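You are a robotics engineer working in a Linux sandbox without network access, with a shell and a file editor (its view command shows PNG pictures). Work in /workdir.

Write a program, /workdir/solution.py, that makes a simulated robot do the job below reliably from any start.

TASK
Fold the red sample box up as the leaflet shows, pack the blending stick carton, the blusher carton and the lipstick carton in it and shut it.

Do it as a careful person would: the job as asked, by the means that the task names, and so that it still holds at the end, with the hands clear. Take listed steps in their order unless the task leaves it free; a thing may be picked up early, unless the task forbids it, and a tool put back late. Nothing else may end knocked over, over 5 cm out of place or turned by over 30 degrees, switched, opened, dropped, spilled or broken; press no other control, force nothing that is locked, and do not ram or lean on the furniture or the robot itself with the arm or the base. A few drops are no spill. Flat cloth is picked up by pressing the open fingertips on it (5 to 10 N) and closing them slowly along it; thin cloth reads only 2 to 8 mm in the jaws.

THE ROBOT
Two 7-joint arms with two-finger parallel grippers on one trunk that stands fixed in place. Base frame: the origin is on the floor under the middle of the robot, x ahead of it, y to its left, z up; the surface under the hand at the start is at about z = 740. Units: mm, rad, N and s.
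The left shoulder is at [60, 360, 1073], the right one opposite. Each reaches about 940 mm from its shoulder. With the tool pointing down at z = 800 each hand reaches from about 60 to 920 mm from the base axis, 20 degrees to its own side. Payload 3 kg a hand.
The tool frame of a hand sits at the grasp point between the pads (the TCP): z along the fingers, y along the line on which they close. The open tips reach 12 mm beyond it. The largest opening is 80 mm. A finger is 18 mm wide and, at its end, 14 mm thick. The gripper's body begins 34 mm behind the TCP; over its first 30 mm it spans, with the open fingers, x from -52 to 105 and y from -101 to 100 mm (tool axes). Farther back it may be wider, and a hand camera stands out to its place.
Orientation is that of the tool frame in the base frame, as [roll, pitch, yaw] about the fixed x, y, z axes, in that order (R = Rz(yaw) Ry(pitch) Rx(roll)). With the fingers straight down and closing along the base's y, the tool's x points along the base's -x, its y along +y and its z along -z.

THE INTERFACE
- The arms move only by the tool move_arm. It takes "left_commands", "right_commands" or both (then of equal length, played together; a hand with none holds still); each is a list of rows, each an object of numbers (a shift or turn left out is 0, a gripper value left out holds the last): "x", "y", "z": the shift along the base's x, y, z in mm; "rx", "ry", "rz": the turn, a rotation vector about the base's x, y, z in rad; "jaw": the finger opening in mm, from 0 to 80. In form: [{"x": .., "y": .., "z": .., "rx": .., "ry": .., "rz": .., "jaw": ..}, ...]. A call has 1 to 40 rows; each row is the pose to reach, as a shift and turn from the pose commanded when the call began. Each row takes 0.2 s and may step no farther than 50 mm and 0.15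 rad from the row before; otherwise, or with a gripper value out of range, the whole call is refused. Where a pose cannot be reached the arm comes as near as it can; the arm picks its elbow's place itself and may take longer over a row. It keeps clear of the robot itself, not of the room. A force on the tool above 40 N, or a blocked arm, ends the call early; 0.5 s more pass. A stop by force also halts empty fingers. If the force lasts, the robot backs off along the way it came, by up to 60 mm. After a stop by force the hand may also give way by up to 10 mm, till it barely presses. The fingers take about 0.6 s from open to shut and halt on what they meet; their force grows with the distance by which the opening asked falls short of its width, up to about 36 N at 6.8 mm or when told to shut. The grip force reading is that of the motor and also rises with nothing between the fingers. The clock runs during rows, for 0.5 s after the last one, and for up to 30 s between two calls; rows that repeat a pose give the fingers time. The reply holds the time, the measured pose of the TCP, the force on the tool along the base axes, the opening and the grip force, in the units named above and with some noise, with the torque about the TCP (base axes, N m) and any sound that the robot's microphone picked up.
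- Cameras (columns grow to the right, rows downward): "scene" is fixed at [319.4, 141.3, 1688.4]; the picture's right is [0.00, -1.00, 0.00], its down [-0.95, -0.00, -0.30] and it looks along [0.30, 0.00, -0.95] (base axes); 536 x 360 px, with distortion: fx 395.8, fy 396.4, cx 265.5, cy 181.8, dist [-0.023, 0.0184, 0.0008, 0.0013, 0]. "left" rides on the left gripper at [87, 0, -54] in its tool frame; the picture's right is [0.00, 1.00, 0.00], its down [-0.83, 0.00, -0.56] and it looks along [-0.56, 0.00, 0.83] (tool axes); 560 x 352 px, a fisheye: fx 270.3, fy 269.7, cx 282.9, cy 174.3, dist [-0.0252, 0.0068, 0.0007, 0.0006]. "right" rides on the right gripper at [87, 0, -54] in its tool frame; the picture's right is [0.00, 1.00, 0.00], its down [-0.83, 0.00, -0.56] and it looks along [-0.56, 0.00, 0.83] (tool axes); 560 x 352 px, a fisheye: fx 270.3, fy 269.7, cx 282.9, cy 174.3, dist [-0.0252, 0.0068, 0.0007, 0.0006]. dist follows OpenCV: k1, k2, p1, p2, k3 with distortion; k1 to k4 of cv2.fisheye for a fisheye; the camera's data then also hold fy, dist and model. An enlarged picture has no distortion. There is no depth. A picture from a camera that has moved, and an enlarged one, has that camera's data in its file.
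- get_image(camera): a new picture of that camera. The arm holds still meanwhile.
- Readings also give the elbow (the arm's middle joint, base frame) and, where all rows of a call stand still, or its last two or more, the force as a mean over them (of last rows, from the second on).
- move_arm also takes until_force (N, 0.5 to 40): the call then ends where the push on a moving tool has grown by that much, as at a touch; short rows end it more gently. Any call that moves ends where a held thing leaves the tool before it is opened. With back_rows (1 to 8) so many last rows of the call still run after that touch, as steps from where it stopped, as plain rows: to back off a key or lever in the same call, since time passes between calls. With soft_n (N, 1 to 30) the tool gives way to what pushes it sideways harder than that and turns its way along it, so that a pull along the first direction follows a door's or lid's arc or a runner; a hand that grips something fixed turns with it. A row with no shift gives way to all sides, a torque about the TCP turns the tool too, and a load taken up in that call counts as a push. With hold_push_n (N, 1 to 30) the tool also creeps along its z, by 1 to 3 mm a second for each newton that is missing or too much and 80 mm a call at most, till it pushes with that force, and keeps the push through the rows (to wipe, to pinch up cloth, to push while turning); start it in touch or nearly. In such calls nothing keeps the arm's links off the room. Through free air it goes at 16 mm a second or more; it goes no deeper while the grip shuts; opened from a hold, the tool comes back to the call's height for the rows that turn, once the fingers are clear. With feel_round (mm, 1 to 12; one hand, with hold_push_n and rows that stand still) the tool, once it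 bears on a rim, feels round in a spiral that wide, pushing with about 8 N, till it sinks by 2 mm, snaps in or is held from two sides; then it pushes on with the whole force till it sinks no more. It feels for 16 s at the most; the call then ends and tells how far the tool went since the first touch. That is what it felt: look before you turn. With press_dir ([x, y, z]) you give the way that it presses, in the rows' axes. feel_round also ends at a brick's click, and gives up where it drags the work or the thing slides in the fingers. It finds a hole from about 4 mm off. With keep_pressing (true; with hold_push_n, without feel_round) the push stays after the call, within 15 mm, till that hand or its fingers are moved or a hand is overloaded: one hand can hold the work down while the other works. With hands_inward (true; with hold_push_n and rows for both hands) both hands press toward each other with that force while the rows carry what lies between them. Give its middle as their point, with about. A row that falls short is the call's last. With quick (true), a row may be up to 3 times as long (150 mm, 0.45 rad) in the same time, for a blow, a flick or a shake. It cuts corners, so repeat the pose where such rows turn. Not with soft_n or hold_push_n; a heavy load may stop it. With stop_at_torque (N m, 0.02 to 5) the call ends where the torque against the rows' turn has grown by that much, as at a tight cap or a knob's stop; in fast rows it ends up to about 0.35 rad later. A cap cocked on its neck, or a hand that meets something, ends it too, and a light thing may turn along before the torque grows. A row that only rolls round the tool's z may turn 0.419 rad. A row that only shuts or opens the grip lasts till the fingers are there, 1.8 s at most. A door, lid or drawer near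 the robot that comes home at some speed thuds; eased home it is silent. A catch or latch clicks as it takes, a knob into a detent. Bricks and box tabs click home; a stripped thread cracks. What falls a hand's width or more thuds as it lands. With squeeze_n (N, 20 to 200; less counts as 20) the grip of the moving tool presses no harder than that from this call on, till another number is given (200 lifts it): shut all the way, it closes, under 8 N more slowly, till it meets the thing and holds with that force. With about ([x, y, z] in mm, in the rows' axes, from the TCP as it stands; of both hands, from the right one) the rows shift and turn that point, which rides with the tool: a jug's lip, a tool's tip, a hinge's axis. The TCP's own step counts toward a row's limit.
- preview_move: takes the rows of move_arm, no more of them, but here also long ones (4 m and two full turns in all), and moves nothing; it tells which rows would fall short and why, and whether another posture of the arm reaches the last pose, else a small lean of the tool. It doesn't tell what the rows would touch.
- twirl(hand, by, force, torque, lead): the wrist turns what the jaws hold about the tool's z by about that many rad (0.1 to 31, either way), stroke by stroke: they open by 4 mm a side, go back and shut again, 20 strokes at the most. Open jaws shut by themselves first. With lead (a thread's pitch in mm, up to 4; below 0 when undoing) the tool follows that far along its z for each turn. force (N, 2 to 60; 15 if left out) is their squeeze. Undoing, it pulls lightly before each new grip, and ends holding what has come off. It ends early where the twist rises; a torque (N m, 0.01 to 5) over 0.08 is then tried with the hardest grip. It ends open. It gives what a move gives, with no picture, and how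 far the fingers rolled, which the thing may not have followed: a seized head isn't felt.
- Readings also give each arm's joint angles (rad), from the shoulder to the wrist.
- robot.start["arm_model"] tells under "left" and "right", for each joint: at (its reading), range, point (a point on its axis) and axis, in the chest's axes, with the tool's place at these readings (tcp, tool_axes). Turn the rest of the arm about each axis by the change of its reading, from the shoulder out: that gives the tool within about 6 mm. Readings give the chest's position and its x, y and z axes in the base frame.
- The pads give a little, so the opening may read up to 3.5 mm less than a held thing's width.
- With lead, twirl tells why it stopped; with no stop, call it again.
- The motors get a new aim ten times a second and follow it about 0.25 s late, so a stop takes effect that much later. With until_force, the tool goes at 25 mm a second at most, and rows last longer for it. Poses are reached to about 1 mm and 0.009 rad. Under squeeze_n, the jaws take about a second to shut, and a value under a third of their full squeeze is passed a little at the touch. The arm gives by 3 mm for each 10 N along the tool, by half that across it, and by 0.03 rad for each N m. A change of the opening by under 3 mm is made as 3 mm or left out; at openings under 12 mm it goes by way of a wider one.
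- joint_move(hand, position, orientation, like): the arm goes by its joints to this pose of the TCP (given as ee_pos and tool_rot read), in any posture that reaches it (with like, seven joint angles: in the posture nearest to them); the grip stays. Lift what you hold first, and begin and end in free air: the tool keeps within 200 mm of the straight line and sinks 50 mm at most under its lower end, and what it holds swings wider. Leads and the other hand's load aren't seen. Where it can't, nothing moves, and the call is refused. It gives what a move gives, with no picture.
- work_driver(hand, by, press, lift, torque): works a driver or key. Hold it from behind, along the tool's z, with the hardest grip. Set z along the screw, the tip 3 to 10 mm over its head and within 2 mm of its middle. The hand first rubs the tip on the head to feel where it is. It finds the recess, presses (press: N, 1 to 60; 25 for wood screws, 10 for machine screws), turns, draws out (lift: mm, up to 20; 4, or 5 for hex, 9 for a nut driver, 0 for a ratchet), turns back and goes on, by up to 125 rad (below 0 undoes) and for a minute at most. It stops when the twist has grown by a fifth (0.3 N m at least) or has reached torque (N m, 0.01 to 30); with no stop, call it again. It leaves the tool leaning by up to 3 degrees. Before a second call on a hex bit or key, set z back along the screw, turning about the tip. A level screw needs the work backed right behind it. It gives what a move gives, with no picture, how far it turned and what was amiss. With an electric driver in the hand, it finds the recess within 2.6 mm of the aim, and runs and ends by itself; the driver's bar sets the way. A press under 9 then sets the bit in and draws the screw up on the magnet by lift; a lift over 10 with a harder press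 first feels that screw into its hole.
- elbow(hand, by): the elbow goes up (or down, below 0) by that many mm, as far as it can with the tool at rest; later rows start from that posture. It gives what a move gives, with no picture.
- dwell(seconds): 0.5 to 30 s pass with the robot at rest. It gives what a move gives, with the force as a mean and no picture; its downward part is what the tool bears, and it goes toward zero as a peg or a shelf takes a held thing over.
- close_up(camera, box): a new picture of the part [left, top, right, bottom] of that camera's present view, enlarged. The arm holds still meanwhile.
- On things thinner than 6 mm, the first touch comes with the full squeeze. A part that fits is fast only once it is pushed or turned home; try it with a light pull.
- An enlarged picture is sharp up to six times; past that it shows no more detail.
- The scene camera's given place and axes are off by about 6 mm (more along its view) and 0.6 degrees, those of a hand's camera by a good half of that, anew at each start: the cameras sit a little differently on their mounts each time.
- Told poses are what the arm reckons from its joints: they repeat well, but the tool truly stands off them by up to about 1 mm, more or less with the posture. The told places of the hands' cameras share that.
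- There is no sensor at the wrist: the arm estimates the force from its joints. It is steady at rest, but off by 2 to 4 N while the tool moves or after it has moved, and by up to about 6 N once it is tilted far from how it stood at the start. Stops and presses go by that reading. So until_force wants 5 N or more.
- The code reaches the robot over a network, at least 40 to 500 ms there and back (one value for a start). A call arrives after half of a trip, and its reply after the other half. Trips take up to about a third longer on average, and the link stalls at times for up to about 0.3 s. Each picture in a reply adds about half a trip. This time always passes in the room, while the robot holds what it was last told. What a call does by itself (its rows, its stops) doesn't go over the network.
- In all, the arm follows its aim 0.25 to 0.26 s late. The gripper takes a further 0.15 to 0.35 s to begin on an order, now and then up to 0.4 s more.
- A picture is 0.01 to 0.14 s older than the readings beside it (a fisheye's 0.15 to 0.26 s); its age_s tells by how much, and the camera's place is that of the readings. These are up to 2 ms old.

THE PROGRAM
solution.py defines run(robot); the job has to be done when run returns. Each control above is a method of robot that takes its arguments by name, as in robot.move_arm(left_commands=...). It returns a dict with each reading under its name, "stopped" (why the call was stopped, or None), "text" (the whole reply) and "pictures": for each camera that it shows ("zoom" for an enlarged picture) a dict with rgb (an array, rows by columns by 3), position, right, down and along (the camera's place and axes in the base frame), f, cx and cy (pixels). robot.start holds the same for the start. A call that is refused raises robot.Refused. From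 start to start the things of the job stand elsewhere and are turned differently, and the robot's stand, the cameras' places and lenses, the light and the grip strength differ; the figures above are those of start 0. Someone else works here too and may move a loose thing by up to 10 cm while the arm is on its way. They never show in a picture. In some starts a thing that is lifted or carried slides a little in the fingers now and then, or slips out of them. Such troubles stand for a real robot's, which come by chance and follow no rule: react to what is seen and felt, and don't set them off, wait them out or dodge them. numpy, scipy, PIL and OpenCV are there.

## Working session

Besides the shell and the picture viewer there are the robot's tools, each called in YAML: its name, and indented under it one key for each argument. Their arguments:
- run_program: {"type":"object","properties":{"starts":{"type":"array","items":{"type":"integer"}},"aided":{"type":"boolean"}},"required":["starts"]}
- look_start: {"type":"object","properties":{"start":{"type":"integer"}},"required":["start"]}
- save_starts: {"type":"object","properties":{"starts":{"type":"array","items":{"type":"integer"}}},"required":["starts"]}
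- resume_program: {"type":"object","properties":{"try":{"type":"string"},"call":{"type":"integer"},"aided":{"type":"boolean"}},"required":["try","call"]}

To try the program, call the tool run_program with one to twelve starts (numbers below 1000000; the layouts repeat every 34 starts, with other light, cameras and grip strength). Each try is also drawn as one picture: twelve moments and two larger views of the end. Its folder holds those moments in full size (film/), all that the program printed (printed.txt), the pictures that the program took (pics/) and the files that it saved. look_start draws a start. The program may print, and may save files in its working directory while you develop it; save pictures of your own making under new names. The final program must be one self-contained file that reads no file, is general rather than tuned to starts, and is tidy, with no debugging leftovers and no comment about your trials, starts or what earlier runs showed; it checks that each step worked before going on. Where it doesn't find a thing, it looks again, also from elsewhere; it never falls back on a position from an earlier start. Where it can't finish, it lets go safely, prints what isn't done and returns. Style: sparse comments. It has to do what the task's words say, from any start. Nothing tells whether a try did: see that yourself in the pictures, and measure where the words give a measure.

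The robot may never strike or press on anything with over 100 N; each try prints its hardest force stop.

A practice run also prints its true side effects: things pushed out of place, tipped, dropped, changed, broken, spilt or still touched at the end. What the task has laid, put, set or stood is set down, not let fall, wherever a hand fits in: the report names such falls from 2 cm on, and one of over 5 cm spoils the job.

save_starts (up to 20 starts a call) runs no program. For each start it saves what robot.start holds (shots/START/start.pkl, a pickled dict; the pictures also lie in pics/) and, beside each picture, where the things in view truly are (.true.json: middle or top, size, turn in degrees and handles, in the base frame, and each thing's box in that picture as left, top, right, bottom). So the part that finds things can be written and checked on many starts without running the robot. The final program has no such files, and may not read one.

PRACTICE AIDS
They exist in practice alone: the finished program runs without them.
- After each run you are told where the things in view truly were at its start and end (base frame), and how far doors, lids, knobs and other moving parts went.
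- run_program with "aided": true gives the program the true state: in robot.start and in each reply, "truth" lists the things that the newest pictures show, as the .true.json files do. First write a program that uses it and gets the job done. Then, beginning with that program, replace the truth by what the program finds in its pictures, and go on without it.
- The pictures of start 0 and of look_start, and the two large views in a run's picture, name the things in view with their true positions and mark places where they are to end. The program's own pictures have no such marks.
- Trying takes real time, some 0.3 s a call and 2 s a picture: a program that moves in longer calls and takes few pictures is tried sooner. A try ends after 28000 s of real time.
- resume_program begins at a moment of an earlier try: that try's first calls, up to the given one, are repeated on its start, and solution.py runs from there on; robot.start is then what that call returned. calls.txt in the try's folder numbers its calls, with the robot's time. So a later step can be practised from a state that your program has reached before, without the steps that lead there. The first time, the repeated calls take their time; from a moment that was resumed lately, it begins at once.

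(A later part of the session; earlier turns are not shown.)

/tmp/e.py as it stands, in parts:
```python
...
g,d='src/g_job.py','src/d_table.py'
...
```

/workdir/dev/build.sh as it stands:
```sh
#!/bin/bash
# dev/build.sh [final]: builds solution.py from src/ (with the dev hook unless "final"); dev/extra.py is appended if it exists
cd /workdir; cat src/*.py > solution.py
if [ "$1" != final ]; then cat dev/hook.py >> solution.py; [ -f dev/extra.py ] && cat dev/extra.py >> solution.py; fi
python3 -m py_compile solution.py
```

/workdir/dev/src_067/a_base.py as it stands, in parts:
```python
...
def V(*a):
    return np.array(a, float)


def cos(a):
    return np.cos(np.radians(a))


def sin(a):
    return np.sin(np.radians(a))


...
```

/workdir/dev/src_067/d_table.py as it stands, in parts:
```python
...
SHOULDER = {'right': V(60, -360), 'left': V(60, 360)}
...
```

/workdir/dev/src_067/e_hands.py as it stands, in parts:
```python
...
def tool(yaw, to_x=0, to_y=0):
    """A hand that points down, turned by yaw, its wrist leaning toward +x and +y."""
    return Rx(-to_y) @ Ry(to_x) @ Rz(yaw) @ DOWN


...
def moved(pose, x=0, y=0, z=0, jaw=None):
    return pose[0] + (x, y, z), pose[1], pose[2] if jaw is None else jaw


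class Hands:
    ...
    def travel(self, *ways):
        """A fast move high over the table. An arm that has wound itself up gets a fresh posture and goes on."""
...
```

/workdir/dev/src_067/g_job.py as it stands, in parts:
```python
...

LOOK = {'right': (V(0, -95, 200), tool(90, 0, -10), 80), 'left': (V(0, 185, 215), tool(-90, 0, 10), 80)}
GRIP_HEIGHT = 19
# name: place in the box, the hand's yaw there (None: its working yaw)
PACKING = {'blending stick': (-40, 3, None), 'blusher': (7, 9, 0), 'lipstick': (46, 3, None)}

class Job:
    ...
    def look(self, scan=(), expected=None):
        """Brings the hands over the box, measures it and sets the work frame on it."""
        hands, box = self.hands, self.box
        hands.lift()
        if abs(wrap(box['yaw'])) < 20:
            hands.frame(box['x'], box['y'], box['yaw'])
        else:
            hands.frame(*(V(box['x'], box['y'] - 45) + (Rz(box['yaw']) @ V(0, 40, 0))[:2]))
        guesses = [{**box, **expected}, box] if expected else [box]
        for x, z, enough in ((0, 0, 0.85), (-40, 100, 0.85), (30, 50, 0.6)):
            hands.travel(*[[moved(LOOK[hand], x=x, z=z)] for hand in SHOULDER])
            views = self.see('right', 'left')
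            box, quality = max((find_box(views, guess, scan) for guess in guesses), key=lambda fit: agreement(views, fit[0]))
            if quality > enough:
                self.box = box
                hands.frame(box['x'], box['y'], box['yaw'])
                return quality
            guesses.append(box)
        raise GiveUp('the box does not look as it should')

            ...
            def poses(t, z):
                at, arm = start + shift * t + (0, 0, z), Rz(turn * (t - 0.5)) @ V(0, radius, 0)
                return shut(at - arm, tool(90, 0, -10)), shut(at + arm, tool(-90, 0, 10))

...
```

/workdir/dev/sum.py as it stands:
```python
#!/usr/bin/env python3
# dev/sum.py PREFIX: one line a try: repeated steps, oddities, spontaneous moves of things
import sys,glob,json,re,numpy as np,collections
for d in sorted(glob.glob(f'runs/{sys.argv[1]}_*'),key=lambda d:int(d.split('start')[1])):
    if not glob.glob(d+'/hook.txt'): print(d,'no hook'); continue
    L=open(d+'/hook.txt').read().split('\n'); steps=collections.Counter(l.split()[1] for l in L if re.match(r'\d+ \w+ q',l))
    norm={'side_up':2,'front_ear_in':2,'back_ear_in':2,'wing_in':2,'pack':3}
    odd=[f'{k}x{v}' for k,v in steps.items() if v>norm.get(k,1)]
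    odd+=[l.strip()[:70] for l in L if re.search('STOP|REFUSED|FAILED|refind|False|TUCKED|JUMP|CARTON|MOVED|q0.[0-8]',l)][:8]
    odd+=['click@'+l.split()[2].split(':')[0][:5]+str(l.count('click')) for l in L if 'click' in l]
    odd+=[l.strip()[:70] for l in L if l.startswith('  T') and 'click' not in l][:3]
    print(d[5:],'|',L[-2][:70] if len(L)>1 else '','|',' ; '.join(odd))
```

View /workdir/runs/068_start3436/film.png

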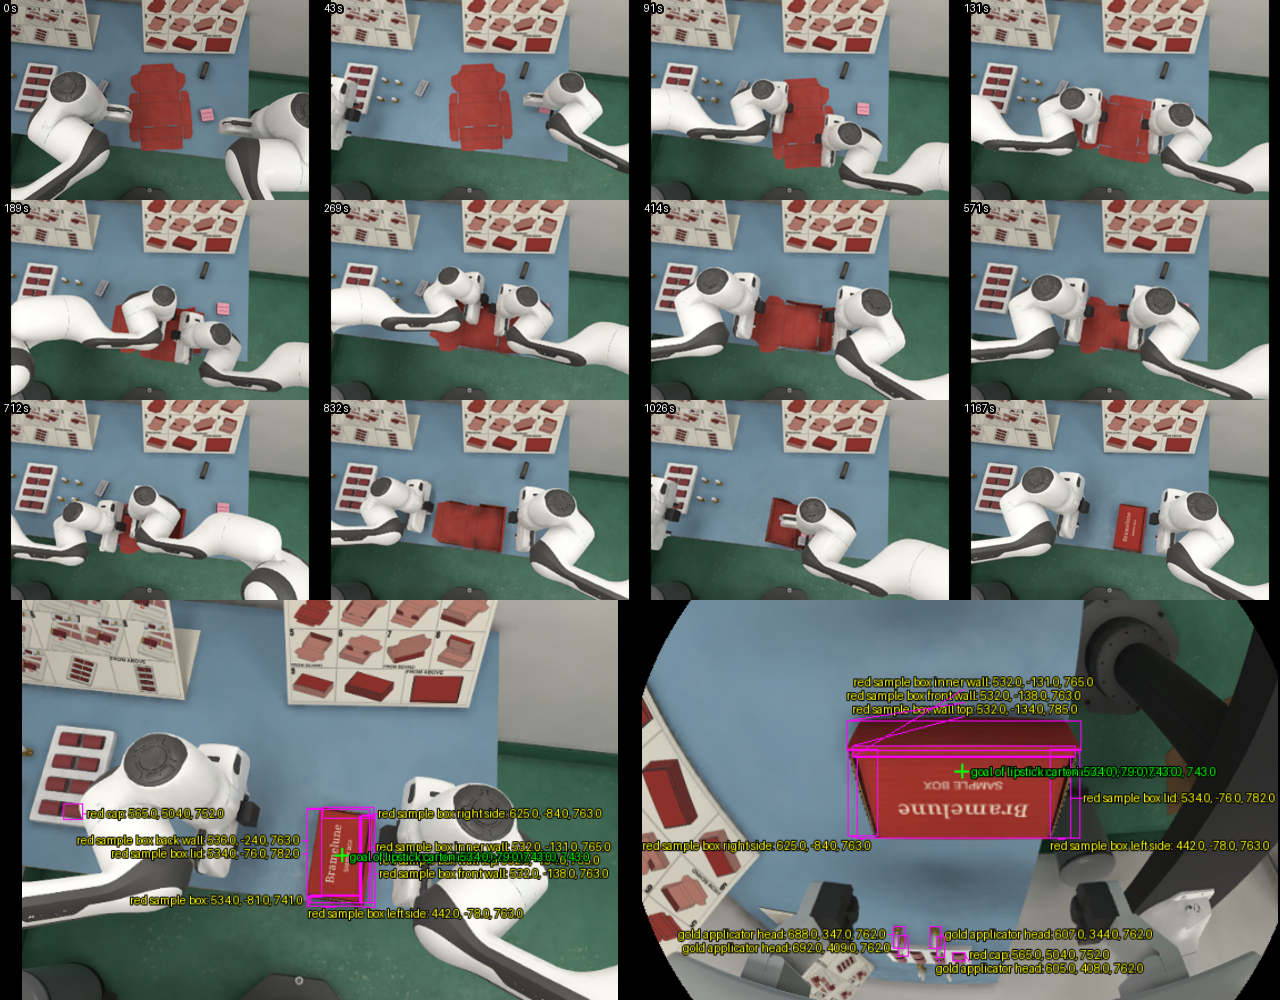

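```bash
cd /workdir && sed -n 395,625p runs/068_start3443/calls.txt | awk '{printf "%s:%s:%s ", $1,$2,substr($4,1,1)}'; echo; cat dev/hook.py; python3 - <<'EOF'
import re
p='src/g_job.py'; s=open(p).read()
s=s.replace("""LOOK = {'right': (V(0, -95, 200), tool(90, 0, -10), 80), 'left': (V(0, 185, 215), tool(-90, 0, 10), 80)}
""","""LOOK = {'right': (V(0, -95, 200), tool(90, 0, -10), 80), 'left': (V(0, 185, 215), tool(-90, 0, 10), 80)}
# From straight above, a standing flap shows against the table rather than against the lid.
LOOK_AT_FLAP = {**LOOK, 'left': (V(0, 130, 215), tool(-90, 0, -10), 80)}
""")
s=s.replace("""        for x, z, enough in ((0, 0, 0.85), (-40, 100, 0.85), (30, 50, 0.6)):
            hands.travel(*[[moved(LOOK[hand], x=x, z=z)] for hand in SHOULDER])
""","""        poses = LOOK_AT_FLAP if 'flap' in scan else LOOK
        for x, z, enough in ((0, 0, 0.85), (-40, 100, 0.85), (30, 50, 0.6)):
            hands.travel(*[[moved(pose, x=x, z=z)] for pose in poses.values()])
""")
open(p,'w').write(s)
EOF
cat > /tmp/b.py <<'EOF'
exec(open('/workdir/dev/lk.py').read())
for y,l in ((185,10),(140,-5),(130,-10),(120,-12)):
    R=tool(-90,0,l); cam=V(0,y,215)+R@V(87,0,-54); along=R@V(-.56,0,.83); down=R@V(-.83,0,-.56)
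    def v(p): d=p-cam; return round(np.arctan2(d@down,d@along),2)
    out=[]
    for bw,f in ((9,0),(9,25),(11,60),(13,70)):
        h=V(0,56.5+146.4*cos(bw),146.4*sin(bw)); e=h+34.6*V(0,cos(bw+f),sin(bw+f)); out.append((v(h),v(e)))
    print(y,l,cam.round(),out,'front',v(V(0,-57,44)),'wrist',(V(0,y,215)-210*R[:,2]).round())
EOF
python3 /tmp/b.py
```

```text
395:691.9:m 396:692.9:j 397:694.7:m 398:696.0:j 399:697.4:m 400:698.7:j 401:699.9:m 402:701.7:m 403:702.9:m 404:706.3:m 405:708.1:m 406:710.2:m 407:712.2:m 408:714.6:m 409:718.4:m 410:720.4:m 411:723.0:m 412:724.4:m 413:728.2:d 414:730.8:m 415:732.2:m 416:736.0:d 417:738.6:m 418:740.0:m 419:743.8:d 420:746.4:m 421:747.8:m 422:751.6:d 423:754.2:m 424:755.5:m 425:759.3:d 426:761.9:m 427:763.3:m 428:767.1:d 429:769.7:m 430:771.1:m 431:774.9:d 432:777.5:m 433:778.9:m 434:782.7:d 435:785.3:m 436:787.4:m 437:791.2:d 438:794.5:m 439:795.9:m 440:799.7:d 441:802.3:m 442:804.5:m 443:808.2:d 444:811.6:m 445:813.7:m 446:817.5:d 447:820.0:m 448:821.4:m 449:824.6:m 450:828.1:j 451:829.1:m 452:830.2:j 453:831.4:m 454:833.2:m 455:834.6:m 456:838.0:m 457:840.1:m 458:841.6:m 459:844.1:m 460:845.6:m 461:849.4:d 462:852.0:m 463:853.3:m 464:857.1:d 465:859.7:m 466:861.1:m 467:864.9:d 468:867.5:m 469:868.9:m 470:872.7:d 471:875.4:m 472:876.8:m 473:880.6:d 474:883.2:m 475:884.6:m 476:888.4:d 477:891.0:m 478:892.4:m 479:896.1:d 480:898.7:m 481:900.1:m 482:903.9:d 483:906.5:m 484:907.9:m 485:911.7:d 486:914.3:m 487:915.7:m 488:919.5:d 489:922.1:m 490:923.5:m 491:927.3:d 492:929.9:m 493:931.3:m 494:935.0:d 495:936.8:m 496:938.1:m 497:941.3:m 498:942.4:j 499:943.4:m 500:944.4:j 501:945.6:m 502:947.4:m 503:948.8:m 504:952.2:m 505:954.4:m 506:956.0:m 507:958.6:m 508:960.0:m 509:963.8:d 510:966.4:m 511:967.8:m 512:971.5:d 513:974.2:m 514:975.6:m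 515:979.4:d 516:982.0:m 517:983.3:m 518:987.1:d 519:989.7:m 520:991.1:m 521:994.9:d 522:997.5:m 523:998.9:m 524:1002.7:d 525:1005.3:m 526:1006.6:m 527:1010.4:d 528:1013.0:m 529:1014.4:m 530:1018.2:d 531:1020.8:m 532:1022.2:m 533:1026.0:d 534:1028.6:m 535:1030.0:m 536:1033.8:d 537:1036.3:m 538:1037.8:m 539:1041.5:d 540:1044.2:m 541:1045.5:m 542:1049.3:d 543:1051.0:m 544:1052.6:m 545:1055.9:m 546:1057.0:j 547:1058.0:m 548:1059.0:j 549:1060.2:m 550:1062.0:m 551:1063.4:m 552:1066.8:m 553:1069.0:m 554:1070.4:m 555:1073.0:m 556:1074.4:m 557:1078.2:d 558:1080.8:m 559:1082.2:m 560:1086.0:d 561:1088.6:m 562:1089.9:m 563:1093.8:d 564:1096.3:m 565:1097.7:m 566:1101.5:d 567:1104.1:m 568:1105.5:m 569:1109.3:d 570:1111.9:m 571:1113.3:m 572:1117.0:d 573:1119.7:m 574:1121.0:m 575:1124.8:d 576:1127.4:m 577:1128.8:m 578:1132.6:d 579:1135.2:m 580:1136.6:m 581:1140.4:d 582:1143.0:m 583:1144.4:m 584:1148.2:d 585:1150.8:m 586:1152.2:m 587:1156.0:d 588:1158.5:m 589:1160.0:m 590:1163.7:d 591:1165.4:m 592:1166.8:m 593:1170.1:m 594:1171.2:j 595:1172.1:m 596:1173.2:j 597:1174.4:m 598:1176.2:m 599:1177.6:m 600:1181.0:m 601:1183.2:m 602:1185.1:m 603:1188.1:m 604:1189.4:d 605:1189.7:g 606:1190.2:g 607:1194.2:m 608:1195.3:j 609:1196.5:m 610:1197.8:j 611:1199.5:m 612:1201.6:j 613:1202.7:m 614:1204.3:j 615:1205.7:m 616:1207.1:m 617:1209.1:m 618:1210.5:m 619:1212.1:m 620:1214.0:m 621:1215.3:d 622:1215.6:g 623:1216.1:g 624:1218.2:m 625:1219.3:j 


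# ======== dev hook
import json as _json, inspect as _inspect, pickle as _pickle
_T={}; _P={}; _N=[0]
def _pr(*a): print(*a,file=open('hook.txt','a'))
def _short(n): return (''.join(w[0] for w in n[14:].split()) or 'box') if n.startswith('red sample box') else n
_K={'side+':'rs','side-':'ls','front ear+':'rfe','front ear-':'lfe','back ear+':'rbe','back ear-':'lbe','front wall':'fw','wall top':'wt','inner wall':'iw','back wall':'bw','lid':'l','flap':'lf','wing+':'rlw','wing-':'llw'}
_call=Hands.call
def _c(self,control,**a):
    st=[f for f in _inspect.stack(0)[1:] if f.function not in ('move','one','rise','reach','travel','swing_elbow_out','wait','see','_c')]; where=f'{st[0].function}:{st[0].lineno}'
    try: r=_call(self,control,**a)
    except Stopped as e: _pr('  REFUSED',where,str(e)[:150]); raise
    _N[0]+=1
    if r.get('truth') and control in ('get_image',):
        t=r['truth']; _T.clear(); _T.update({_short(x['name']):x for x in (t['things'] if isinstance(t,dict) else t)})
    t=r.get('truth') or []
    for x in (t['things'] if isinstance(t,dict) else t):
        if x['name'].endswith('carton') or x['name']=='red sample box':
            c=V(*x['centre']); o=_P.get(x['name'],c); _P[x['name']]=c
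            if np.linalg.norm(c-o)>22 and st[0].function not in ('square','lower','put','tip_over') and not (x['name'].endswith('carton') and x['name'].startswith('blend') and abs(c[2]-753)<2): _pr('  MOVED',_N[0],where,x['name'][:7],o.astype(int).tolist(),(c-o).astype(int).tolist())
    extra=[l for l in r['text'].split('\n') if ('out of reach' in l or not l.startswith(('left','right','clock','chest','stop','picture'))) and control!='get_image']
    if r['stopped'] and 'until_force' not in a and not ('left the tool' in r['stopped'] and not self.carrying): _pr('  STOP',_N[0],where,r['stopped'][:70])
    elif extra and not r['stopped']: _pr('  T',_N[0],where,str(extra)[:170])
    open('log.jsonl','a').write(_json.dumps({'n':_N[0],'tag':where,'control':control,'o':self.origin.tolist(),'A':self.axes.tolist(),'stopped':r['stopped'],**{k:np.array(v).tolist() for k,v in r.items() if k.startswith(('left_','right_','clock'))},'truth':r.get('truth')})+'\n')
    return r
Hands.call=_c
_look=Job.look
def _l(self,scan=(),expected=None):
    b0=self.box
    fr=_inspect.stack(0)[1]; name=fr.frame.f_locals['act'].__name__ if 'act' in fr.frame.f_locals else fr.function
    try: q=_look(self,scan,expected)
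    except GiveUp: _pr(name,'LOOK FAILED',_N[0],{k:round(v['now']) for k,v in _T.items() if abs(v.get('now',0))>2}); raise
    b=self.box; o=f"{_N[0]} {name} q{q:.2f} ({b['x']-self.station[0]:.0f},{b['y']-self.station[1]:.0f},{b['yaw']:.0f})"
    d=np.hypot(b['x']-b0['x'],b['y']-b0['y'])
    if d>16: o+=f' JUMP{d:.0f}'
    if 'box' in _T:
        t=_T['box']; e=(b['x']-t['centre'][0],b['y']-t['centre'][1],wrap(b['yaw']-t['yaw']))
        if max(map(abs,e))>2 or t['tilt']: o+=' ERR%.1f,%.1f,%.1f'%e+f" t{t['tilt']}"
    for n,k in _K.items():
        t=_T.get(k,{}).get('now')
        if n in (scan or {}) or t is not None and abs(t-b[n])>6: o+=f" {k}={b[n]:.0f}"+('' if t is None else f'/{t:.0f}')
    _pr(o); _save(self); return q
Job.look=_l
def _save(self):
    import os
    _pickle.dump({k:getattr(self,k) for k in ('blue','mount','box','cartons','station')},open(f'state_{_N[0]}.pkl','wb'))
    if not os.path.exists('table.pkl'): _pickle.dump(self.table.__dict__,open('table.pkl','wb'))
_put=Job.put
def _p(self,name,*a):
    ok=_put(self,name,*a); c=self.cartons[name]; t=_T.get(name+' carton')
    _pr(_N[0],'put',name[:7],ok,f"({c['x']-self.box['x']:.0f},{c['y']-self.box['y']:.0f},{c['yaw']:.0f})",'' if t is None else 'err %.0f,%.0f,%.0f z%.0f'%(c['x']-t['centre'][0],c['y']-t['centre'][1],wrap(c['yaw']-t['yaw'],90),t['foot_top_z'][0]-740)); return ok
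Job.put=_p
_refind=Job.refind
def _r(self,*name): _pr(_N[0],'refind',name); return _refind(self,*name)
Job.refind=_r

_let=let_lid_up
def let_lid_up(h): _pr(_N[0],'LID NOT TUCKED'); _let(h)

_fc=fit_carton
def fit_carton(views,c,b):
    r,q=_fc(views,c,b); d=np.hypot(r['x']-c['x'],r['y']-c['y'])
    if (d>12 or q<0.55) and _inspect.stack(0)[1].function!='<genexpr>': _pr('  CARTON',_N[0],_inspect.stack(0)[1].function,c['name'][:7],f'd{d:.0f} q{q:.2f}')
    return r,q

_dc=Job.drag_clear
def _d(self,hand,c,grip):
    r=_dc(self,hand,c,grip)
    if r: _pr('  DRAG',_N[0],c['name'][:7],self.in_box_frame(c)[:2].round(),self.in_box_frame(self.cartons[c['name']])[:2].round())
    return r
Job.drag_clear=_d
185 10 [ -0. 280. 253.] [(np.float64(-0.44), np.float64(-0.57)), (np.float64(-0.44), np.float64(-0.53)), (np.float64(-0.43), np.float64(-0.43)), (np.float64(-0.42), np.float64(-0.38))] front 0.25 wrist [  0. 221. 422.]
140 -5 [ -0. 222. 276.] [(np.float64(-0.42), np.float64(-0.56)), (np.float64(-0.42), np.float64(-0.54)), (np.float64(-0.42), np.float64(-0.46)), (np.float64(-0.41), np.float64(-0.42))] front 0.37 wrist [  0. 122. 424.]
130 -10 [ -0. 206. 283.] [(np.float64(-0.4), np.float64(-0.53)), (np.float64(-0.4), np.float64(-0.52)), (np.float64(-0.4), np.float64(-0.44)), (np.float64(-0.39), np.float64(-0.41))] front 0.41 wrist [  0.  94. 422.]
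120 -12 [ -0. 194. 286.] [(np.float64(-0.41), np.float64(-0.54)), (np.float64(-0.41), np.float64(-0.53)), (np.float64(-0.41), np.float64(-0.46)), (np.float64(-0.4), np.float64(-0.43))] front 0.42 wrist [  0.  76. 420.]
```

```bash
cd /workdir && dev/build.sh && grep -h "click" runs/06*/hook.txt | sed -E 's/T [0-9]+ //' | sort | uniq -c | sort -rn | head -20; grep -h "click" runs/05*/hook.txt | sed -E 's/T [0-9]+ //; s/:[0-9]+//' | sort | uniq -c | sort -rn | head
```

```text
      9   roll_inner_wall:894 ['heard: click, click']
      4   roll_inner_wall:892 ['heard: click, click']
      3   roll_inner_wall:879 ['heard: click, click']
     54   roll_inner_wall ['heard: click, click']
      3   back_ear_in ['heard: click, click']
```

run_program:
  starts: [3441,3443,3467]
  aided: true

```text
start 3441: the program ran to its end; ended at 1482 s after 832 calls; force stops 0; side effects: none; picture: runs/069_start3441/film.png
truly, at the start (base frame, mm): red sample box middle [608.0, -89.0, 741.0], turned -78.0 degrees; blending stick carton middle [620.0, 241.0, 750.0], turned -70.0 degrees; red sample box inside top [610.0, -88.0, 743.0], turned -78.0 degrees; blusher carton middle [590.0, -381.0, 749.0], turned 86.0 degrees; lipstick carton middle [706.0, -313.0, 751.0], turned 180.0 degrees; red sample box left front ear middle [506.0, 4.0, 741.0], turned to -0.0 degrees (shut 90.0, open 0.0); red sample box left side middle [584.0, 22.0, 741.0], turned to 0.0 degrees (shut 90.0, open 0.0); red sample box left back ear middle [660.0, 38.0, 741.0], turned to 0.0 degrees (shut 90.0, open 0.0); red sample box wall top middle [508.0, -111.0, 741.0], turned to -0.0 degrees (shut 90.0, open 0.0); red sample box front wall middle [532.0, -105.0, 741.0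], turned to -0.0 degrees (shut 90.0, open 0.0); red sample box inner wall middle [484.0, -116.0, 741.0], turned to 0.0 degrees (shut 90.0, open 0.0); red sample box right front ear middle [554.0, -216.0, 741.0], turned to -0.0 degrees (shut 90.0, open 0.0); red sample box back wall middle [685.0, -72.0, 741.0], turned to -0.0 degrees (shut 90.0, open 0.0); red sample box left lid wing middle [736.0, 45.0, 741.0], turned to 0.0 degrees (shut 90.0, open 0.0); red sample box right side middle [633.0, -199.0, 741.0], turned to 0.0 degrees (shut 90.0, open 0.0); gold applicator head middle [607.0, 344.0, 762.0], turned -78.0 degrees
truly, at the end (base frame, mm): red sample box inside top [534.0, -86.0, 743.0], turned -1.0 degrees; red sample box wall top middle [532.0, -141.0, 785.0], turned to 82.1 degrees (shut 90.0, open 0.0); red sample box lid flap middle [532.0, -133.0, 769.0], turned to 87.1 degrees (shut 90.0, open 0.0); red sample box front wall middle [532.0, -145.0, 763.0], turned to 89.4 degrees (shut 90.0, open 0.0); red sample box inner wall middle [532.0, -138.0, 764.0], turned to 96.9 degrees (shut 90.0, open 0.0); red sample box lid middle [534.0, -81.0, 785.0], turned to 92.2 degrees (shut 90.0, open 0.0); red sample box right side middle [625.0, -90.0, 763.0], turned to 89.4 degrees (shut 90.0, open 0.0); red sample box left side middle [442.0, -86.0, 763.0], turned to 89.4 degrees (shut 90.0, open 0.0); red sample box back wall middle [535.0, -30.0, 763.0], turned to 87.0 degrees (shut 90.0, open 0.0); gold applicator head middle [607.0, 344.0, 762.0], turned -78.0 degrees; gold applicator head middle [688.0, 347.0, 762.0], turned -96.0 degrees; gold applicator head middle [605.0, 408.0, 762.0], turned -91.0 degrees; gold applicator head middle [692.0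, 409.0, 762.0], turned -100.0 degrees; red cap middle [565.0, 503.0, 752.0], turned 0.0 degrees
truly, parts that move: red sample box left front ear turns from 90 (shut) to 0 (open) degrees: -0 at the start, -32.5 to 157.6 on the way, 89.5 at the end; red sample box left side turns from 90 (shut) to 0 (open) degrees: 0 at the start, -0.8 to 147.6 on the way, 89.4 at the end; red sample box left back ear turns from 90 (shut) to 0 (open) degrees: 0 at the start, -32.5 to 154.8 on the way, 89.3 at the end; red sample box wall top turns from 90 (shut) to 0 (open) degrees: -0 at the start, -0 to 98.7 on the way, 82.1 at the end; red sample box front wall turns from 90 (shut) to 0 (open) degrees: -0 at the start, -0.1 to 90.9 on the way, 89.4 at the end; red sample box inner wall turns from 90 (shut) to 0 (open) degrees: 0 at the start, 0 to 108.6 on the way, 96.9 at the end; red sample box right front ear turns from 90 (shut) to 0 (open) degrees: -0 at the start, -25.5 to 157.6 on the way, 89.5 at the end; red sample box back wall turns from 90 (shut) to 0 (open) degrees: -0 at the start, -0.5 to 90.6 on the way, 87 at the end

start 3443: the program ran to its end; ended at 1417 s after 788 calls; force stops 0; side effects: none; picture: runs/069_start3443/film.png
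truly, at the start (base frame, mm): red sample box middle [590.0, -2.0, 741.0], turned 111.0 degrees; blending stick carton middle [518.0, 234.0, 750.0], turned -41.0 degrees; red sample box inside top [588.0, -3.0, 743.0], turned 111.0 degrees; blusher carton middle [420.0, -310.0, 749.0], turned -70.0 degrees; lipstick carton middle [579.0, -214.0, 751.0], turned 150.0 degrees; red sample box right side middle [549.0, 103.0, 741.0], turned to 0.0 degrees (shut 90.0, open 0.0); red sample box right back ear middle [476.0, 75.0, 741.0], turned to 0.0 degrees (shut 90.0, open 0.0); red sample box left lid wing middle [483.0, -153.0, 741.0], turned to 0.0 degrees (shut 90.0, open 0.0); red sample box left back ear middle [558.0, -135.0, 741.0], turned to 0.0 degrees (shut 90.0, open 0.0); red sample box right front ear middle [624.0, 132.0, 741.0], turned to -0.0 degrees (shut 90.0, open 0.0); red sample box right lid wing middle [409.0, 38.0, 741.0], turned to 0.0 degrees (shut 90.0, open 0.0); red sample box back wall middle [517.0, -30.0, 741.0], turned to -0.0 degrees (shut 90.0, open 0.0); red sample box left side middle [631.0, -108.0, 741.0], turned to 0.0 degrees (shut 90.0, open 0.0); red sample box lid middle [449.0, -57.0, 741.0], turned to -0.0 degrees (shut 90.0, open 0.0); red sample box front wall middle [663.0, 26.0, 741.0], turned to -0.0 degrees (shut 90.0, open 0.0); red sample box lid flap middle [385.0, -82.0, 741.0], turned to 0.0 degrees (shut 90.0, open 0.0)
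truly, at the end (base frame, mm): red sample box inside top [425.0, -77.0, 743.0], turned -2.0 degrees; red sample box wall top middle [423.0, -132.0, 785.0], turned to 82.6 degrees (shut 90.0, open 0.0); red sample box lid flap middle [423.0, -124.0, 768.0], turned to 86.6 degrees (shut 90.0, open 0.0); red sample box front wall middle [423.0, -136.0, 763.0], turned to 89.4 degrees (shut 90.0, open 0.0); red sample box inner wall middle [423.0, -129.0, 764.0], turned to 96.4 degrees (shut 90.0, open 0.0); red sample box lid middle [425.0, -72.0, 785.0], turned to 92.8 degrees (shut 90.0, open 0.0); red sample box left lid wing middle [340.0, -71.0, 769.0], turned to 95.0 degrees (shut 90.0, open 0.0); red sample box left side middle [333.0, -75.0, 763.0], turned to 89.5 degrees (shut 90.0, open 0.0); red sample box right side middle [517.0, -83.0, 763.0], turned to 89.4 degrees (shut 90.0, open 0.0); red sample box back wall middle [427.0, -21.0, 763.0], turned to 87.0 degrees (shut 90.0, open 0.0); gold applicator head middle [507.0, 394.0, 762.0], turned -78.0 degrees; gold applicator head middle [588.0, 397.0, 762.0], turned -96.0 degrees; gold applicator head middle [505.0, 458.0, 762.0], turned -91.0 degrees; gold applicator head middle [592.0, 459.0, 762.0], turned -100.0 degrees
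truly, parts that move: red sample box right side turns from 90 (shut) to 0 (open) degrees: 0 at the start, 0 to 146.4 on the way, 89.4 at the end; red sample box right back ear turns from 90 (shut) to 0 (open) degrees: 0 at the start, -27.9 to 152.6 on the way, 90.1 at the end; red sample box left lid wing turns from 90 (shut) to 0 (open) degrees: 0 at the start, 0 to 159.9 on the way, 95 at the end; red sample box left back ear turns from 90 (shut) to 0 (open) degrees: 0 at the start, -27.9 to 159 on the way, 89.3 at the end; red sample box right front ear turns from 90 (shut) to 0 (open) degrees: -0 at the start, -27.9 to 158.4 on the way, 89.5 at the end; red sample box right lid wing turns from 90 (shut) to 0 (open) degrees: 0 at the start, 0 to 161.2 on the way, 95.7 at the end; red sample box back wall turns from 90 (shut) to 0 (open) degrees: -0 at the start, -0.6 to 90.7 on the way, 87 at the end; red sample box left side turns from 90 (shut) to 0 (open) degrees: 0 at the start, -0.5 to 146.4 on the way, 89.5 at the end

start 3467: the program ran to its end; ended at 1194 s after 704 calls; force stops 0; side effects: none; picture: runs/069_start3467/film.png
truly, at the start (base frame, mm): red sample box middle [502.0, -24.0, 741.0], turned -67.0 degrees; blending stick carton middle [408.0, 162.0, 750.0], turned 93.0 degrees; red sample box inside top [504.0, -24.0, 743.0], turned -67.0 degrees; blusher carton middle [483.0, -261.0, 749.0], turned 132.0 degrees; lipstick carton middle [601.0, -210.0, 751.0], turned 44.0 degrees; red sample box right front ear middle [472.0, -159.0, 741.0], turned to -0.0 degrees (shut 90.0, open 0.0); red sample box right side middle [546.0, -129.0, 741.0], turned to 0.0 degrees (shut 90.0, open 0.0); red sample box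 left lid wing middle [605.0, 129.0, 741.0], turned to 0.0 degrees (shut 90.0, open 0.0); red sample box left back ear middle [531.0, 110.0, 741.0], turned to 0.0 degrees (shut 90.0, open 0.0); red sample box right back ear middle [617.0, -99.0, 741.0], turned to 0.0 degrees (shut 90.0, open 0.0); red sample box wall top middle [407.0, -64.0, 741.0], turned to -0.0 degrees (shut 90.0, open 0.0); red sample box front wall middle [430.0, -54.0, 741.0], turned to -0.0 degrees (shut 90.0, open 0.0); red sample box inner wall middle [385.0, -73.0, 741.0], turned to 0.0 degrees (shut 90.0, open 0.0); red sample box left side middle [459.0, 80.0, 741.0], turned to 0.0 degrees (shut 90.0, open 0.0); gold applicator head middle [507.0, 394.0, 762.0], turned -78.0 degrees; gold applicator head middle [588.0, 397.0, 762.0], turned -96.0 degrees
truly, at the end (base frame, mm): red sample box middle [429.0, -77.0, 741.0], turned -2.0 degrees; red sample box inside top [429.0, -76.0, 743.0], turned -2.0 degrees; red sample box wall top middle [427.0, -131.0, 785.0], turned to 79.3 degrees (shut 90.0, open 0.0); red sample box front wall middle [427.0, -134.0, 763.0], turned to 89.4 degrees (shut 90.0, open 0.0); red sample box inner wall middle [428.0, -127.0, 765.0], turned to 99.6 degrees (shut 90.0, open 0.0); red sample box lid flap middle [428.0, -123.0, 765.0], turned to 85.6 degrees (shut 90.0, open 0.0); red sample box lid middle [430.0, -70.0, 784.0], turned to 93.9 degrees (shut 90.0, open 0.0); red sample box right side middle [521.0, -81.0, 763.0], turned to 89.4 degrees (shut 90.0, open 0.0); red sample box left side middle [338.0, -74.0, 763.0], turned to 89.4 degrees (shut 90.0, open 0.0); red sample box back wall middle [431.0, -20.0, 763.0], turned to 87.1 degrees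 (shut 90.0, open 0.0); gold applicator head middle [507.0, 394.0, 762.0], turned -78.0 degrees; gold applicator head middle [588.0, 397.0, 762.0], turned -96.0 degrees; gold applicator head middle [505.0, 458.0, 762.0], turned -91.0 degrees; gold applicator head middle [592.0, 459.0, 762.0], turned -100.0 degrees
truly, parts that move: red sample box right front ear turns from 90 (shut) to 0 (open) degrees: -0 at the start, -20.8 to 159.3 on the way, 89.5 at the end; red sample box right side turns from 90 (shut) to 0 (open) degrees: 0 at the start, 0 to 143.5 on the way, 89.4 at the end; red sample box left lid wing turns from 90 (shut) to 0 (open) degrees: 0 at the start, 0 to 161.2 on the way, 95.7 at the end; red sample box left back ear turns from 90 (shut) to 0 (open) degrees: 0 at the start, -32.9 to 157.5 on the way, 89.3 at the end; red sample box right back ear turns from 90 (shut) to 0 (open) degrees: 0 at the start, -20.8 to 156.2 on the way, 89.3 at the end; red sample box wall top turns from 90 (shut) to 0 (open) degrees: -0 at the start, -0 to 98.7 on the way, 79.3 at the end; red sample box front wall turns from 90 (shut) to 0 (open) degrees: -0 at the start, -0 to 91.1 on the way, 89.4 at the end; red sample box inner wall turns from 90 (shut) to 0 (open) degrees: 0 at the start, 0 to 108.7 on the way, 99.6 at the end
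```

```bash
cd /workdir; python3 dev/sum.py 069; for s in 3441 3443 3467; do echo == $s; sed -n '14,$p' runs/069_start$s/hook.txt | cut -c1-150 | grep -v " put \| pack "; done; grep -n -B3 -A3 click runs/05*/hook.txt | grep -A3 -B3 back_ear_in.*click | cut -c1-150
```

```text
069_start3441 | 832 shut_lid q0.99 (4,-11,-2) ERR2.2,2.2,-0.6 t0 wt=76/82 bw=90 l=86/9 | clear_spacex2 ; squarex6 ; side_upx4 ; start_back_wallx2 ; back_wall_upx2 ; 240 refind ('blending stick', 'blusher', 'lipstick') ; CARTON 782 fill blendin d16 q0.90 ; click@roll_2 ; T 685 tip_over:823 ['right hand out of reach, approached as far as the
069_start3443 | 787 shut_lid q0.99 (-2,-13,-362) wt=71/83 bw=89/87 l=86/93 | squarex8 ; start_back_wallx2 ; back_wall_upx2 ; 139 square q0.99 (24,-5,-333) JUMP18 ; REFUSED sweep_ear:805 it found no way there; nothing moved ; CARTON 737 fill blendin d15 q0.84 ; click@roll_2 ; T 625 tip_over:823 ['right hand out of reach, approached as far as the
069_start3467 | 703 shut_lid q0.99 (0,-13,-2) wt=73/79 bw=90 l=86/94 lf=59/86 | squarex5 ; start_back_wallx2 ; back_wall_upx2 ; REFUSED sweep_ear:805 it found no way there; nothing moved ; CARTON 653 fill blendin d17 q0.88 ; click@roll_2 ; T 556 tip_over:823 ['right hand out of reach, approached as far as the
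== 3441
304 side_up q0.99 (-3,1,2) rs=87/86
333 side_up q0.98 (-1,2,1) ls=89/87
354 front_ear_in q0.98 (-1,3,0) rfe=92/90
375 front_ear_in q0.99 (1,5,1) lfe=93/90
393 start_front_wall q0.99 (2,5,2) fw=21/19
414 front_wall_up q0.97 (3,5,2) fw=53/50
438 crease_wall_top q0.99 (3,5,2) fw=45/44 wt=31/31
  T 463 roll_inner_wall:894 ['heard: click, click']
472 roll_inner_wall q0.99 (3,7,2) fw=90/89
492 back_ear_in q0.98 (3,7,2) rbe=90/90
512 back_ear_in q0.99 (3,7,2) ERR0.8,2.0,0.1 t0 lbe=89
529 start_back_wall q0.99 (4,7,1) bw=17
550 back_wall_up q0.95 (4,7,1) bw=43
570 lay_lid_back q0.98 (4,7,1) bw=10
604 wing_in q0.99 (-4,4,-1) ERR2.5,2.2,0.2 t0 rlw=98/92
633 wing_in q0.99 (1,3,0) ERR1.9,2.4,0.3 t0 llw=102/97
657 start_flap q0.98 (3,1,-1) ERR1.4,2.2,0.4 t0 lf=31/24
678 flap_in q0.98 (3,1,-1) lf=64/56
  T 685 tip_over:823 ['right hand out of reach, approached as far as the arm can: row 16 (row 16: the arm would meet the other arm; short by 3.0 mm an
695 start_back_wall q0.95 (3,-9,-2) ERR1.0,2.1,0.3 t0 bw=18
715 back_wall_up q0.99 (3,-8,-2) ERR2.5,2.6,0.5 t0 bw=44
  CARTON 782 fill blendin d16 q0.90
801 crease_lid q0.98 (3,-9,-2) bw=49 l=36/33
832 shut_lid q0.99 (4,-11,-2) ERR2.2,2.2,-0.6 t0 wt=76/82 bw=90 l=86/92 lf=53/87
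== 3443
274 front_ear_in q0.97 (1,3,-360) rfe=92/91
  REFUSED sweep_ear:805 it found no way there; nothing moved
293 front_ear_in q0.98 (0,4,-359) lfe=90/89
311 start_front_wall q0.98 (-2,5,-358) fw=21/20
332 front_wall_up q0.97 (-1,5,-358) fw=53/50
356 crease_wall_top q0.98 (-2,5,-358) fw=43/42 wt=32/32
  T 386 roll_inner_wall:894 ['heard: click, click']
395 roll_inner_wall q0.98 (-2,7,-358) fw=84/89
415 back_ear_in q0.98 (-2,6,-358) rbe=90/88
435 back_ear_in q0.98 (-2,6,-358) lbe=94/91
452 start_back_wall q0.98 (-3,4,-359) bw=18/17
473 back_wall_up q0.93 (-4,5,-359) bw=44/42
493 lay_lid_back q0.98 (-4,4,-358) bw=8/8
527 wing_in q0.98 (-13,2,-360) rlw=96/96
544 square q0.98 (-2,0,-361) wt=76/82
573 wing_in q0.98 (1,-1,-360) wt=76/82 llw=98/95
597 start_flap q0.97 (-0,-2,-361) wt=76/82 lf=30/25
618 flap_in q0.97 (-0,-3,-361) wt=76/82 lf=66/62
  T 625 tip_over:823 ['right hand out of reach, approached as far as the arm can: row 16 (row 16: the arm would meet the other arm; short by 3.0 mm an
635 start_back_wall q0.95 (-1,-11,-362) wt=75/83 bw=17/16
655 back_wall_up q0.98 (-2,-11,-362) wt=74/83 bw=45/43
  CARTON 737 fill blendin d15 q0.84
756 crease_lid q0.97 (-2,-11,-362) wt=72/83 bw=52/50 l=32/34
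787 shut_lid q0.99 (-2,-13,-362) wt=71/83 bw=89/87 l=86/93
== 3467
265 front_wall_up q0.98 (1,9,1) fw=52/50
289 crease_wall_top q0.99 (1,9,2) fw=43/43 wt=33/32
  T 317 roll_inner_wall:894 ['heard: click, click']
326 roll_inner_wall q0.99 (1,10,2) fw=87/89
346 back_ear_in q0.99 (1,10,2) rbe=91
366 back_ear_in q0.99 (1,10,2) lbe=92
383 start_back_wall q0.99 (1,8,1) bw=17
404 back_wall_up q0.95 (1,8,1) bw=43
424 lay_lid_back q0.98 (0,8,1) bw=9
458 wing_in q0.98 (-11,6,-2) rlw=96/94
475 square q0.99 (-3,1,-1)
504 wing_in q0.98 (1,-0,-0) llw=99/96
528 start_flap q0.99 (0,-1,-1) lf=28/25
549 flap_in q0.97 (0,-3,-1) lf=64/60
  T 556 tip_over:823 ['right hand out of reach, approached as far as the arm can: row 16 (row 16: the arm would meet the other arm; short by 3.0 mm an
566 start_back_wall q0.95 (1,-11,-2) bw=16
586 back_wall_up q0.99 (1,-11,-2) bw=44
  CARTON 653 fill blendin d17 q0.88
672 crease_lid q0.98 (0,-10,-2) bw=51 l=33/33
703 shut_lid q0.99 (0,-13,-2) wt=73/79 bw=90 l=86/94 lf=59/86
runs/053_start0/hook.txt-15-250 front_wall_up q0.97 (4,6,-0) ERR-1.6,-0.4,-0.1 t0 fw=53/50
runs/053_start0/hook.txt-16-270 crease_wall_top q0.99 (4,5,-0) ERR-1.5,-0.6,-0.1 t0 fw=43/42 wt=32/32
runs/053_start0/hook.txt-17-292 roll_inner_wall q0.99 (5,6,-0) fw=88/90
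runs/053_start0/hook.txt:18:  T 296 back_ear_in:810 ['heard: click, click']
runs/053_start0/hook.txt-19-308 back_ear_in q1.00 (5,6,-0) ERR-1.4,-0.2,-0.3 t0 rbe=91
runs/053_start0/hook.txt-20-324 back_ear_in q1.00 (5,6,-0) lbe=93
runs/053_start0/hook.txt-21-343 wing_in q0.99 (-1,5,-2) rlw=97/95
--
runs/053_start23/hook.txt-24-400 crease_wall_top q0.97 (4,2,-361) fw=43/43 wt=30/30
runs/053_start23/hook.txt-25-  STOP 413 roll_inner_wall:795 stopped in row 15 (right hand): the held thing left the tool; the comm
runs/053_start23/hook.txt-26-423 roll_inner_wall q0.97 (4,3,-361) fw=88/89
runs/053_start23/hook.txt:27:  T 427 back_ear_in:810 ['heard: click, click']
runs/053_start23/hook.txt-28-439 back_ear_in q0.98 (5,3,-361) rbe=92
runs/053_start23/hook.txt-29-455 back_ear_in q0.97 (5,4,-361) lbe=94
runs/053_start23/hook.txt-30-474 wing_in q0.98 (-1,2,-363) rlw=97/95
--
runs/053_start5/hook.txt-16-  STOP 258 roll_inner_wall:793 stopped in row 6 (right hand): the held thing left the tool; the comma
runs/053_start5/hook.txt-17-  STOP 261 roll_inner_wall:795 stopped in row 13 (right hand): the held thing left the tool; the comm
runs/053_start5/hook.txt-18-271 roll_inner_wall q0.98 (-3,8,360) fw=86/90
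runs/053_start5/hook.txt:19:  T 275 back_ear_in:810 ['heard: click, click']
runs/053_start5/hook.txt-20-287 back_ear_in q0.98 (-4,8,360) rbe=90
runs/053_start5/hook.txt-21-303 back_ear_in q0.99 (-4,8,360) lbe=92
runs/053_start5/hook.txt-22-322 wing_in q0.99 (-10,6,359) rlw=97/95
```

```bash
cd /workdir && cat > /tmp/c.py <<'EOF'
import glob,json
for d in sorted(glob.glob('runs/06[4-9]_*')+glob.glob('runs/05[6-9]_*')):
    try: R=[json.loads(l) for l in open(d+'/log.jsonl')]
    except: continue
    H=open(d+'/hook.txt').read().split('\n'); c=[int(l.split()[1]) for l in H if 'click' in l]
    r=[x for x in R if x['tag'].startswith('roll_inner')]
    if not r or not c: continue
    i=next(i for i,x in enumerate(r) if x['right_gripper_width']<20 and i>7)
    print(d[5:],' '.join(('%.1f'%x['right_gripper_width'])+('*' if x['n'] in c else '') for x in r[i-1:] if x['control']=='move_arm' and x['right_gripper_width']<35))
EOF
python3 /tmp/c.py | cut -c1-170 | tail -45; ls runs/069_start3443/pics | grep png | sed 's/.png//' | tr '\n' ' ' | cut -c 300-700
```

```text
056_start48 20.9 9.2 9.2 9.2 9.2 9.2* 9.2
056_start50 28.8 9.1 9.1 9.2 9.2 9.2 9.4* 9.2
056_start54 29.1 9.3 9.3 9.3 9.3* 9.3
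056_start56 28.1 9.0 9.0 9.2 9.2 9.2 9.2 9.2 9.2* 9.2
056_start58 28.7 9.1 9.1 9.1 9.1* 9.1
057_start100 27.6 9.1 9.1 9.1 9.1 9.1 9.1 9.1 9.1* 9.1
057_start101 27.6 9.0 9.0 9.0 9.0 9.0 9.0* 9.0
057_start102 28.8 14.1 9.1 9.1 9.1* 9.1
057_start103 28.2 9.0 9.2 9.2 9.2* 9.2
057_start104 27.5 9.0 9.0 9.0 9.0 9.0 9.0* 9.0
057_start105 29.2 14.5 9.0 9.0 9.0 9.2 9.2* 9.2
057_start106 28.1 13.3 8.9 8.9 9.2 9.2 9.2* 9.2
057_start107 27.8 9.0 9.0 9.0 9.1 9.1 9.1* 9.1
057_start108 28.9 15.0 9.1 9.1 9.2 9.2 9.2* 9.2
057_start109 28.3 8.9 8.9 9.1 9.1 9.1 9.1* 9.1
058_start110 27.5 9.0 9.0 9.0 9.0 9.0 9.0* 9.0
058_start111 27.8 9.0 9.0 9.0 9.0 9.0 9.0 9.0 9.0* 9.0
058_start112 28.6 9.0 9.0 9.0 9.0 9.0 9.0 9.0 9.0* 9.0
058_start113 27.0 18.0 9.0 9.0 9.3* 9.3
058_start114 27.7 14.6 9.2 9.2 9.2 9.2 9.2* 9.2
058_start115 28.1 9.0 9.0 9.0 9.0 9.0 9.0 9.0 9.0 9.0 9.0* 9.0
058_start116 28.3 15.3 9.1 9.1 9.1* 9.1
058_start117 28.1 9.2 9.1 9.1 9.1 9.1 9.1* 9.1
059_start110 26.9 9.0 9.0 9.0 9.0 9.0 9.0 9.0 9.0* 9.0
059_start111 27.8 9.0 9.0 9.0 9.0 9.0 9.0 9.0 9.0* 9.0
059_start113 24.2 16.1 9.0 9.0 9.0 9.3 9.3* 9.3
059_start114 28.2 9.2 9.2 9.2 9.4* 9.2
059_start115 26.9 9.0 9.0 9.0 9.0 9.0 9.0 9.0 9.0 9.0 9.0* 9.0
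059_start116 27.8 9.1 9.1 9.1 9.1 9.1 9.1* 9.1
064_start16 27.7 9.1 9.1 9.1 9.1 9.1 9.1* 9.1
064_start31 27.4 9.0 9.0 9.0 9.0 9.0 9.1* 9.1
064_start33 28.0 9.1 9.1 9.1 9.2* 9.2
064_start3424 27.4 8.9 9.1 9.1 9.1 9.1 9.1* 9.1
065_start16 27.7 14.8 9.1 9.1 9.1* 9.1
065_start43 21.5 14.4 9.1 9.1 9.1* 9.3
065_start50 27.5 12.7 9.1 9.2 9.2 9.2 9.2* 9.2
067_start13 28.2 9.3 9.0 9.0 9.0 9.0 9.0 9.0 9.0* 9.0
067_start23 29.5 9.1 9.2 9.2 9.2 9.2 9.2* 9.2
067_start30 28.5 14.7 9.2 9.2 9.2 9.2 9.4* 9.2
067_start31 28.6 9.0 9.0 9.0 9.0 9.1 9.1* 9.1
067_start44 27.9 18.0 9.0 9.0 9.3 9.3 9.3* 9.3
067_start5 27.5 8.9 8.9 8.9 8.9 9.2 9.2* 9.2
069_start3441 28.6 18.4 9.0 9.2 9.2 9.2 9.2* 9.2
069_start3443 27.6 8.8 9.1 9.1 9.1 9.1 9.1 9.1 9.1* 9.1
069_start3467 27.5 9.0 9.0 9.0 9.0 9.0 9.0 9.0 9.0* 9.0
_right 262_left 293_right 294_left 315_right 316_left 337_right 338_left 356_right 357_left 378_right 379_left 404_right 405_left 445_right 446_left 466_right 467_left 487_right 488_left 505_right 506_left 527_right 528_left 548_right 549_left 583_right 584_left 600_right 601_left 631_right 632_left 655_right 656_left 677_right 678_left 695_right 696_left 715_right 716_left 720_left 733_left 737_ri
```

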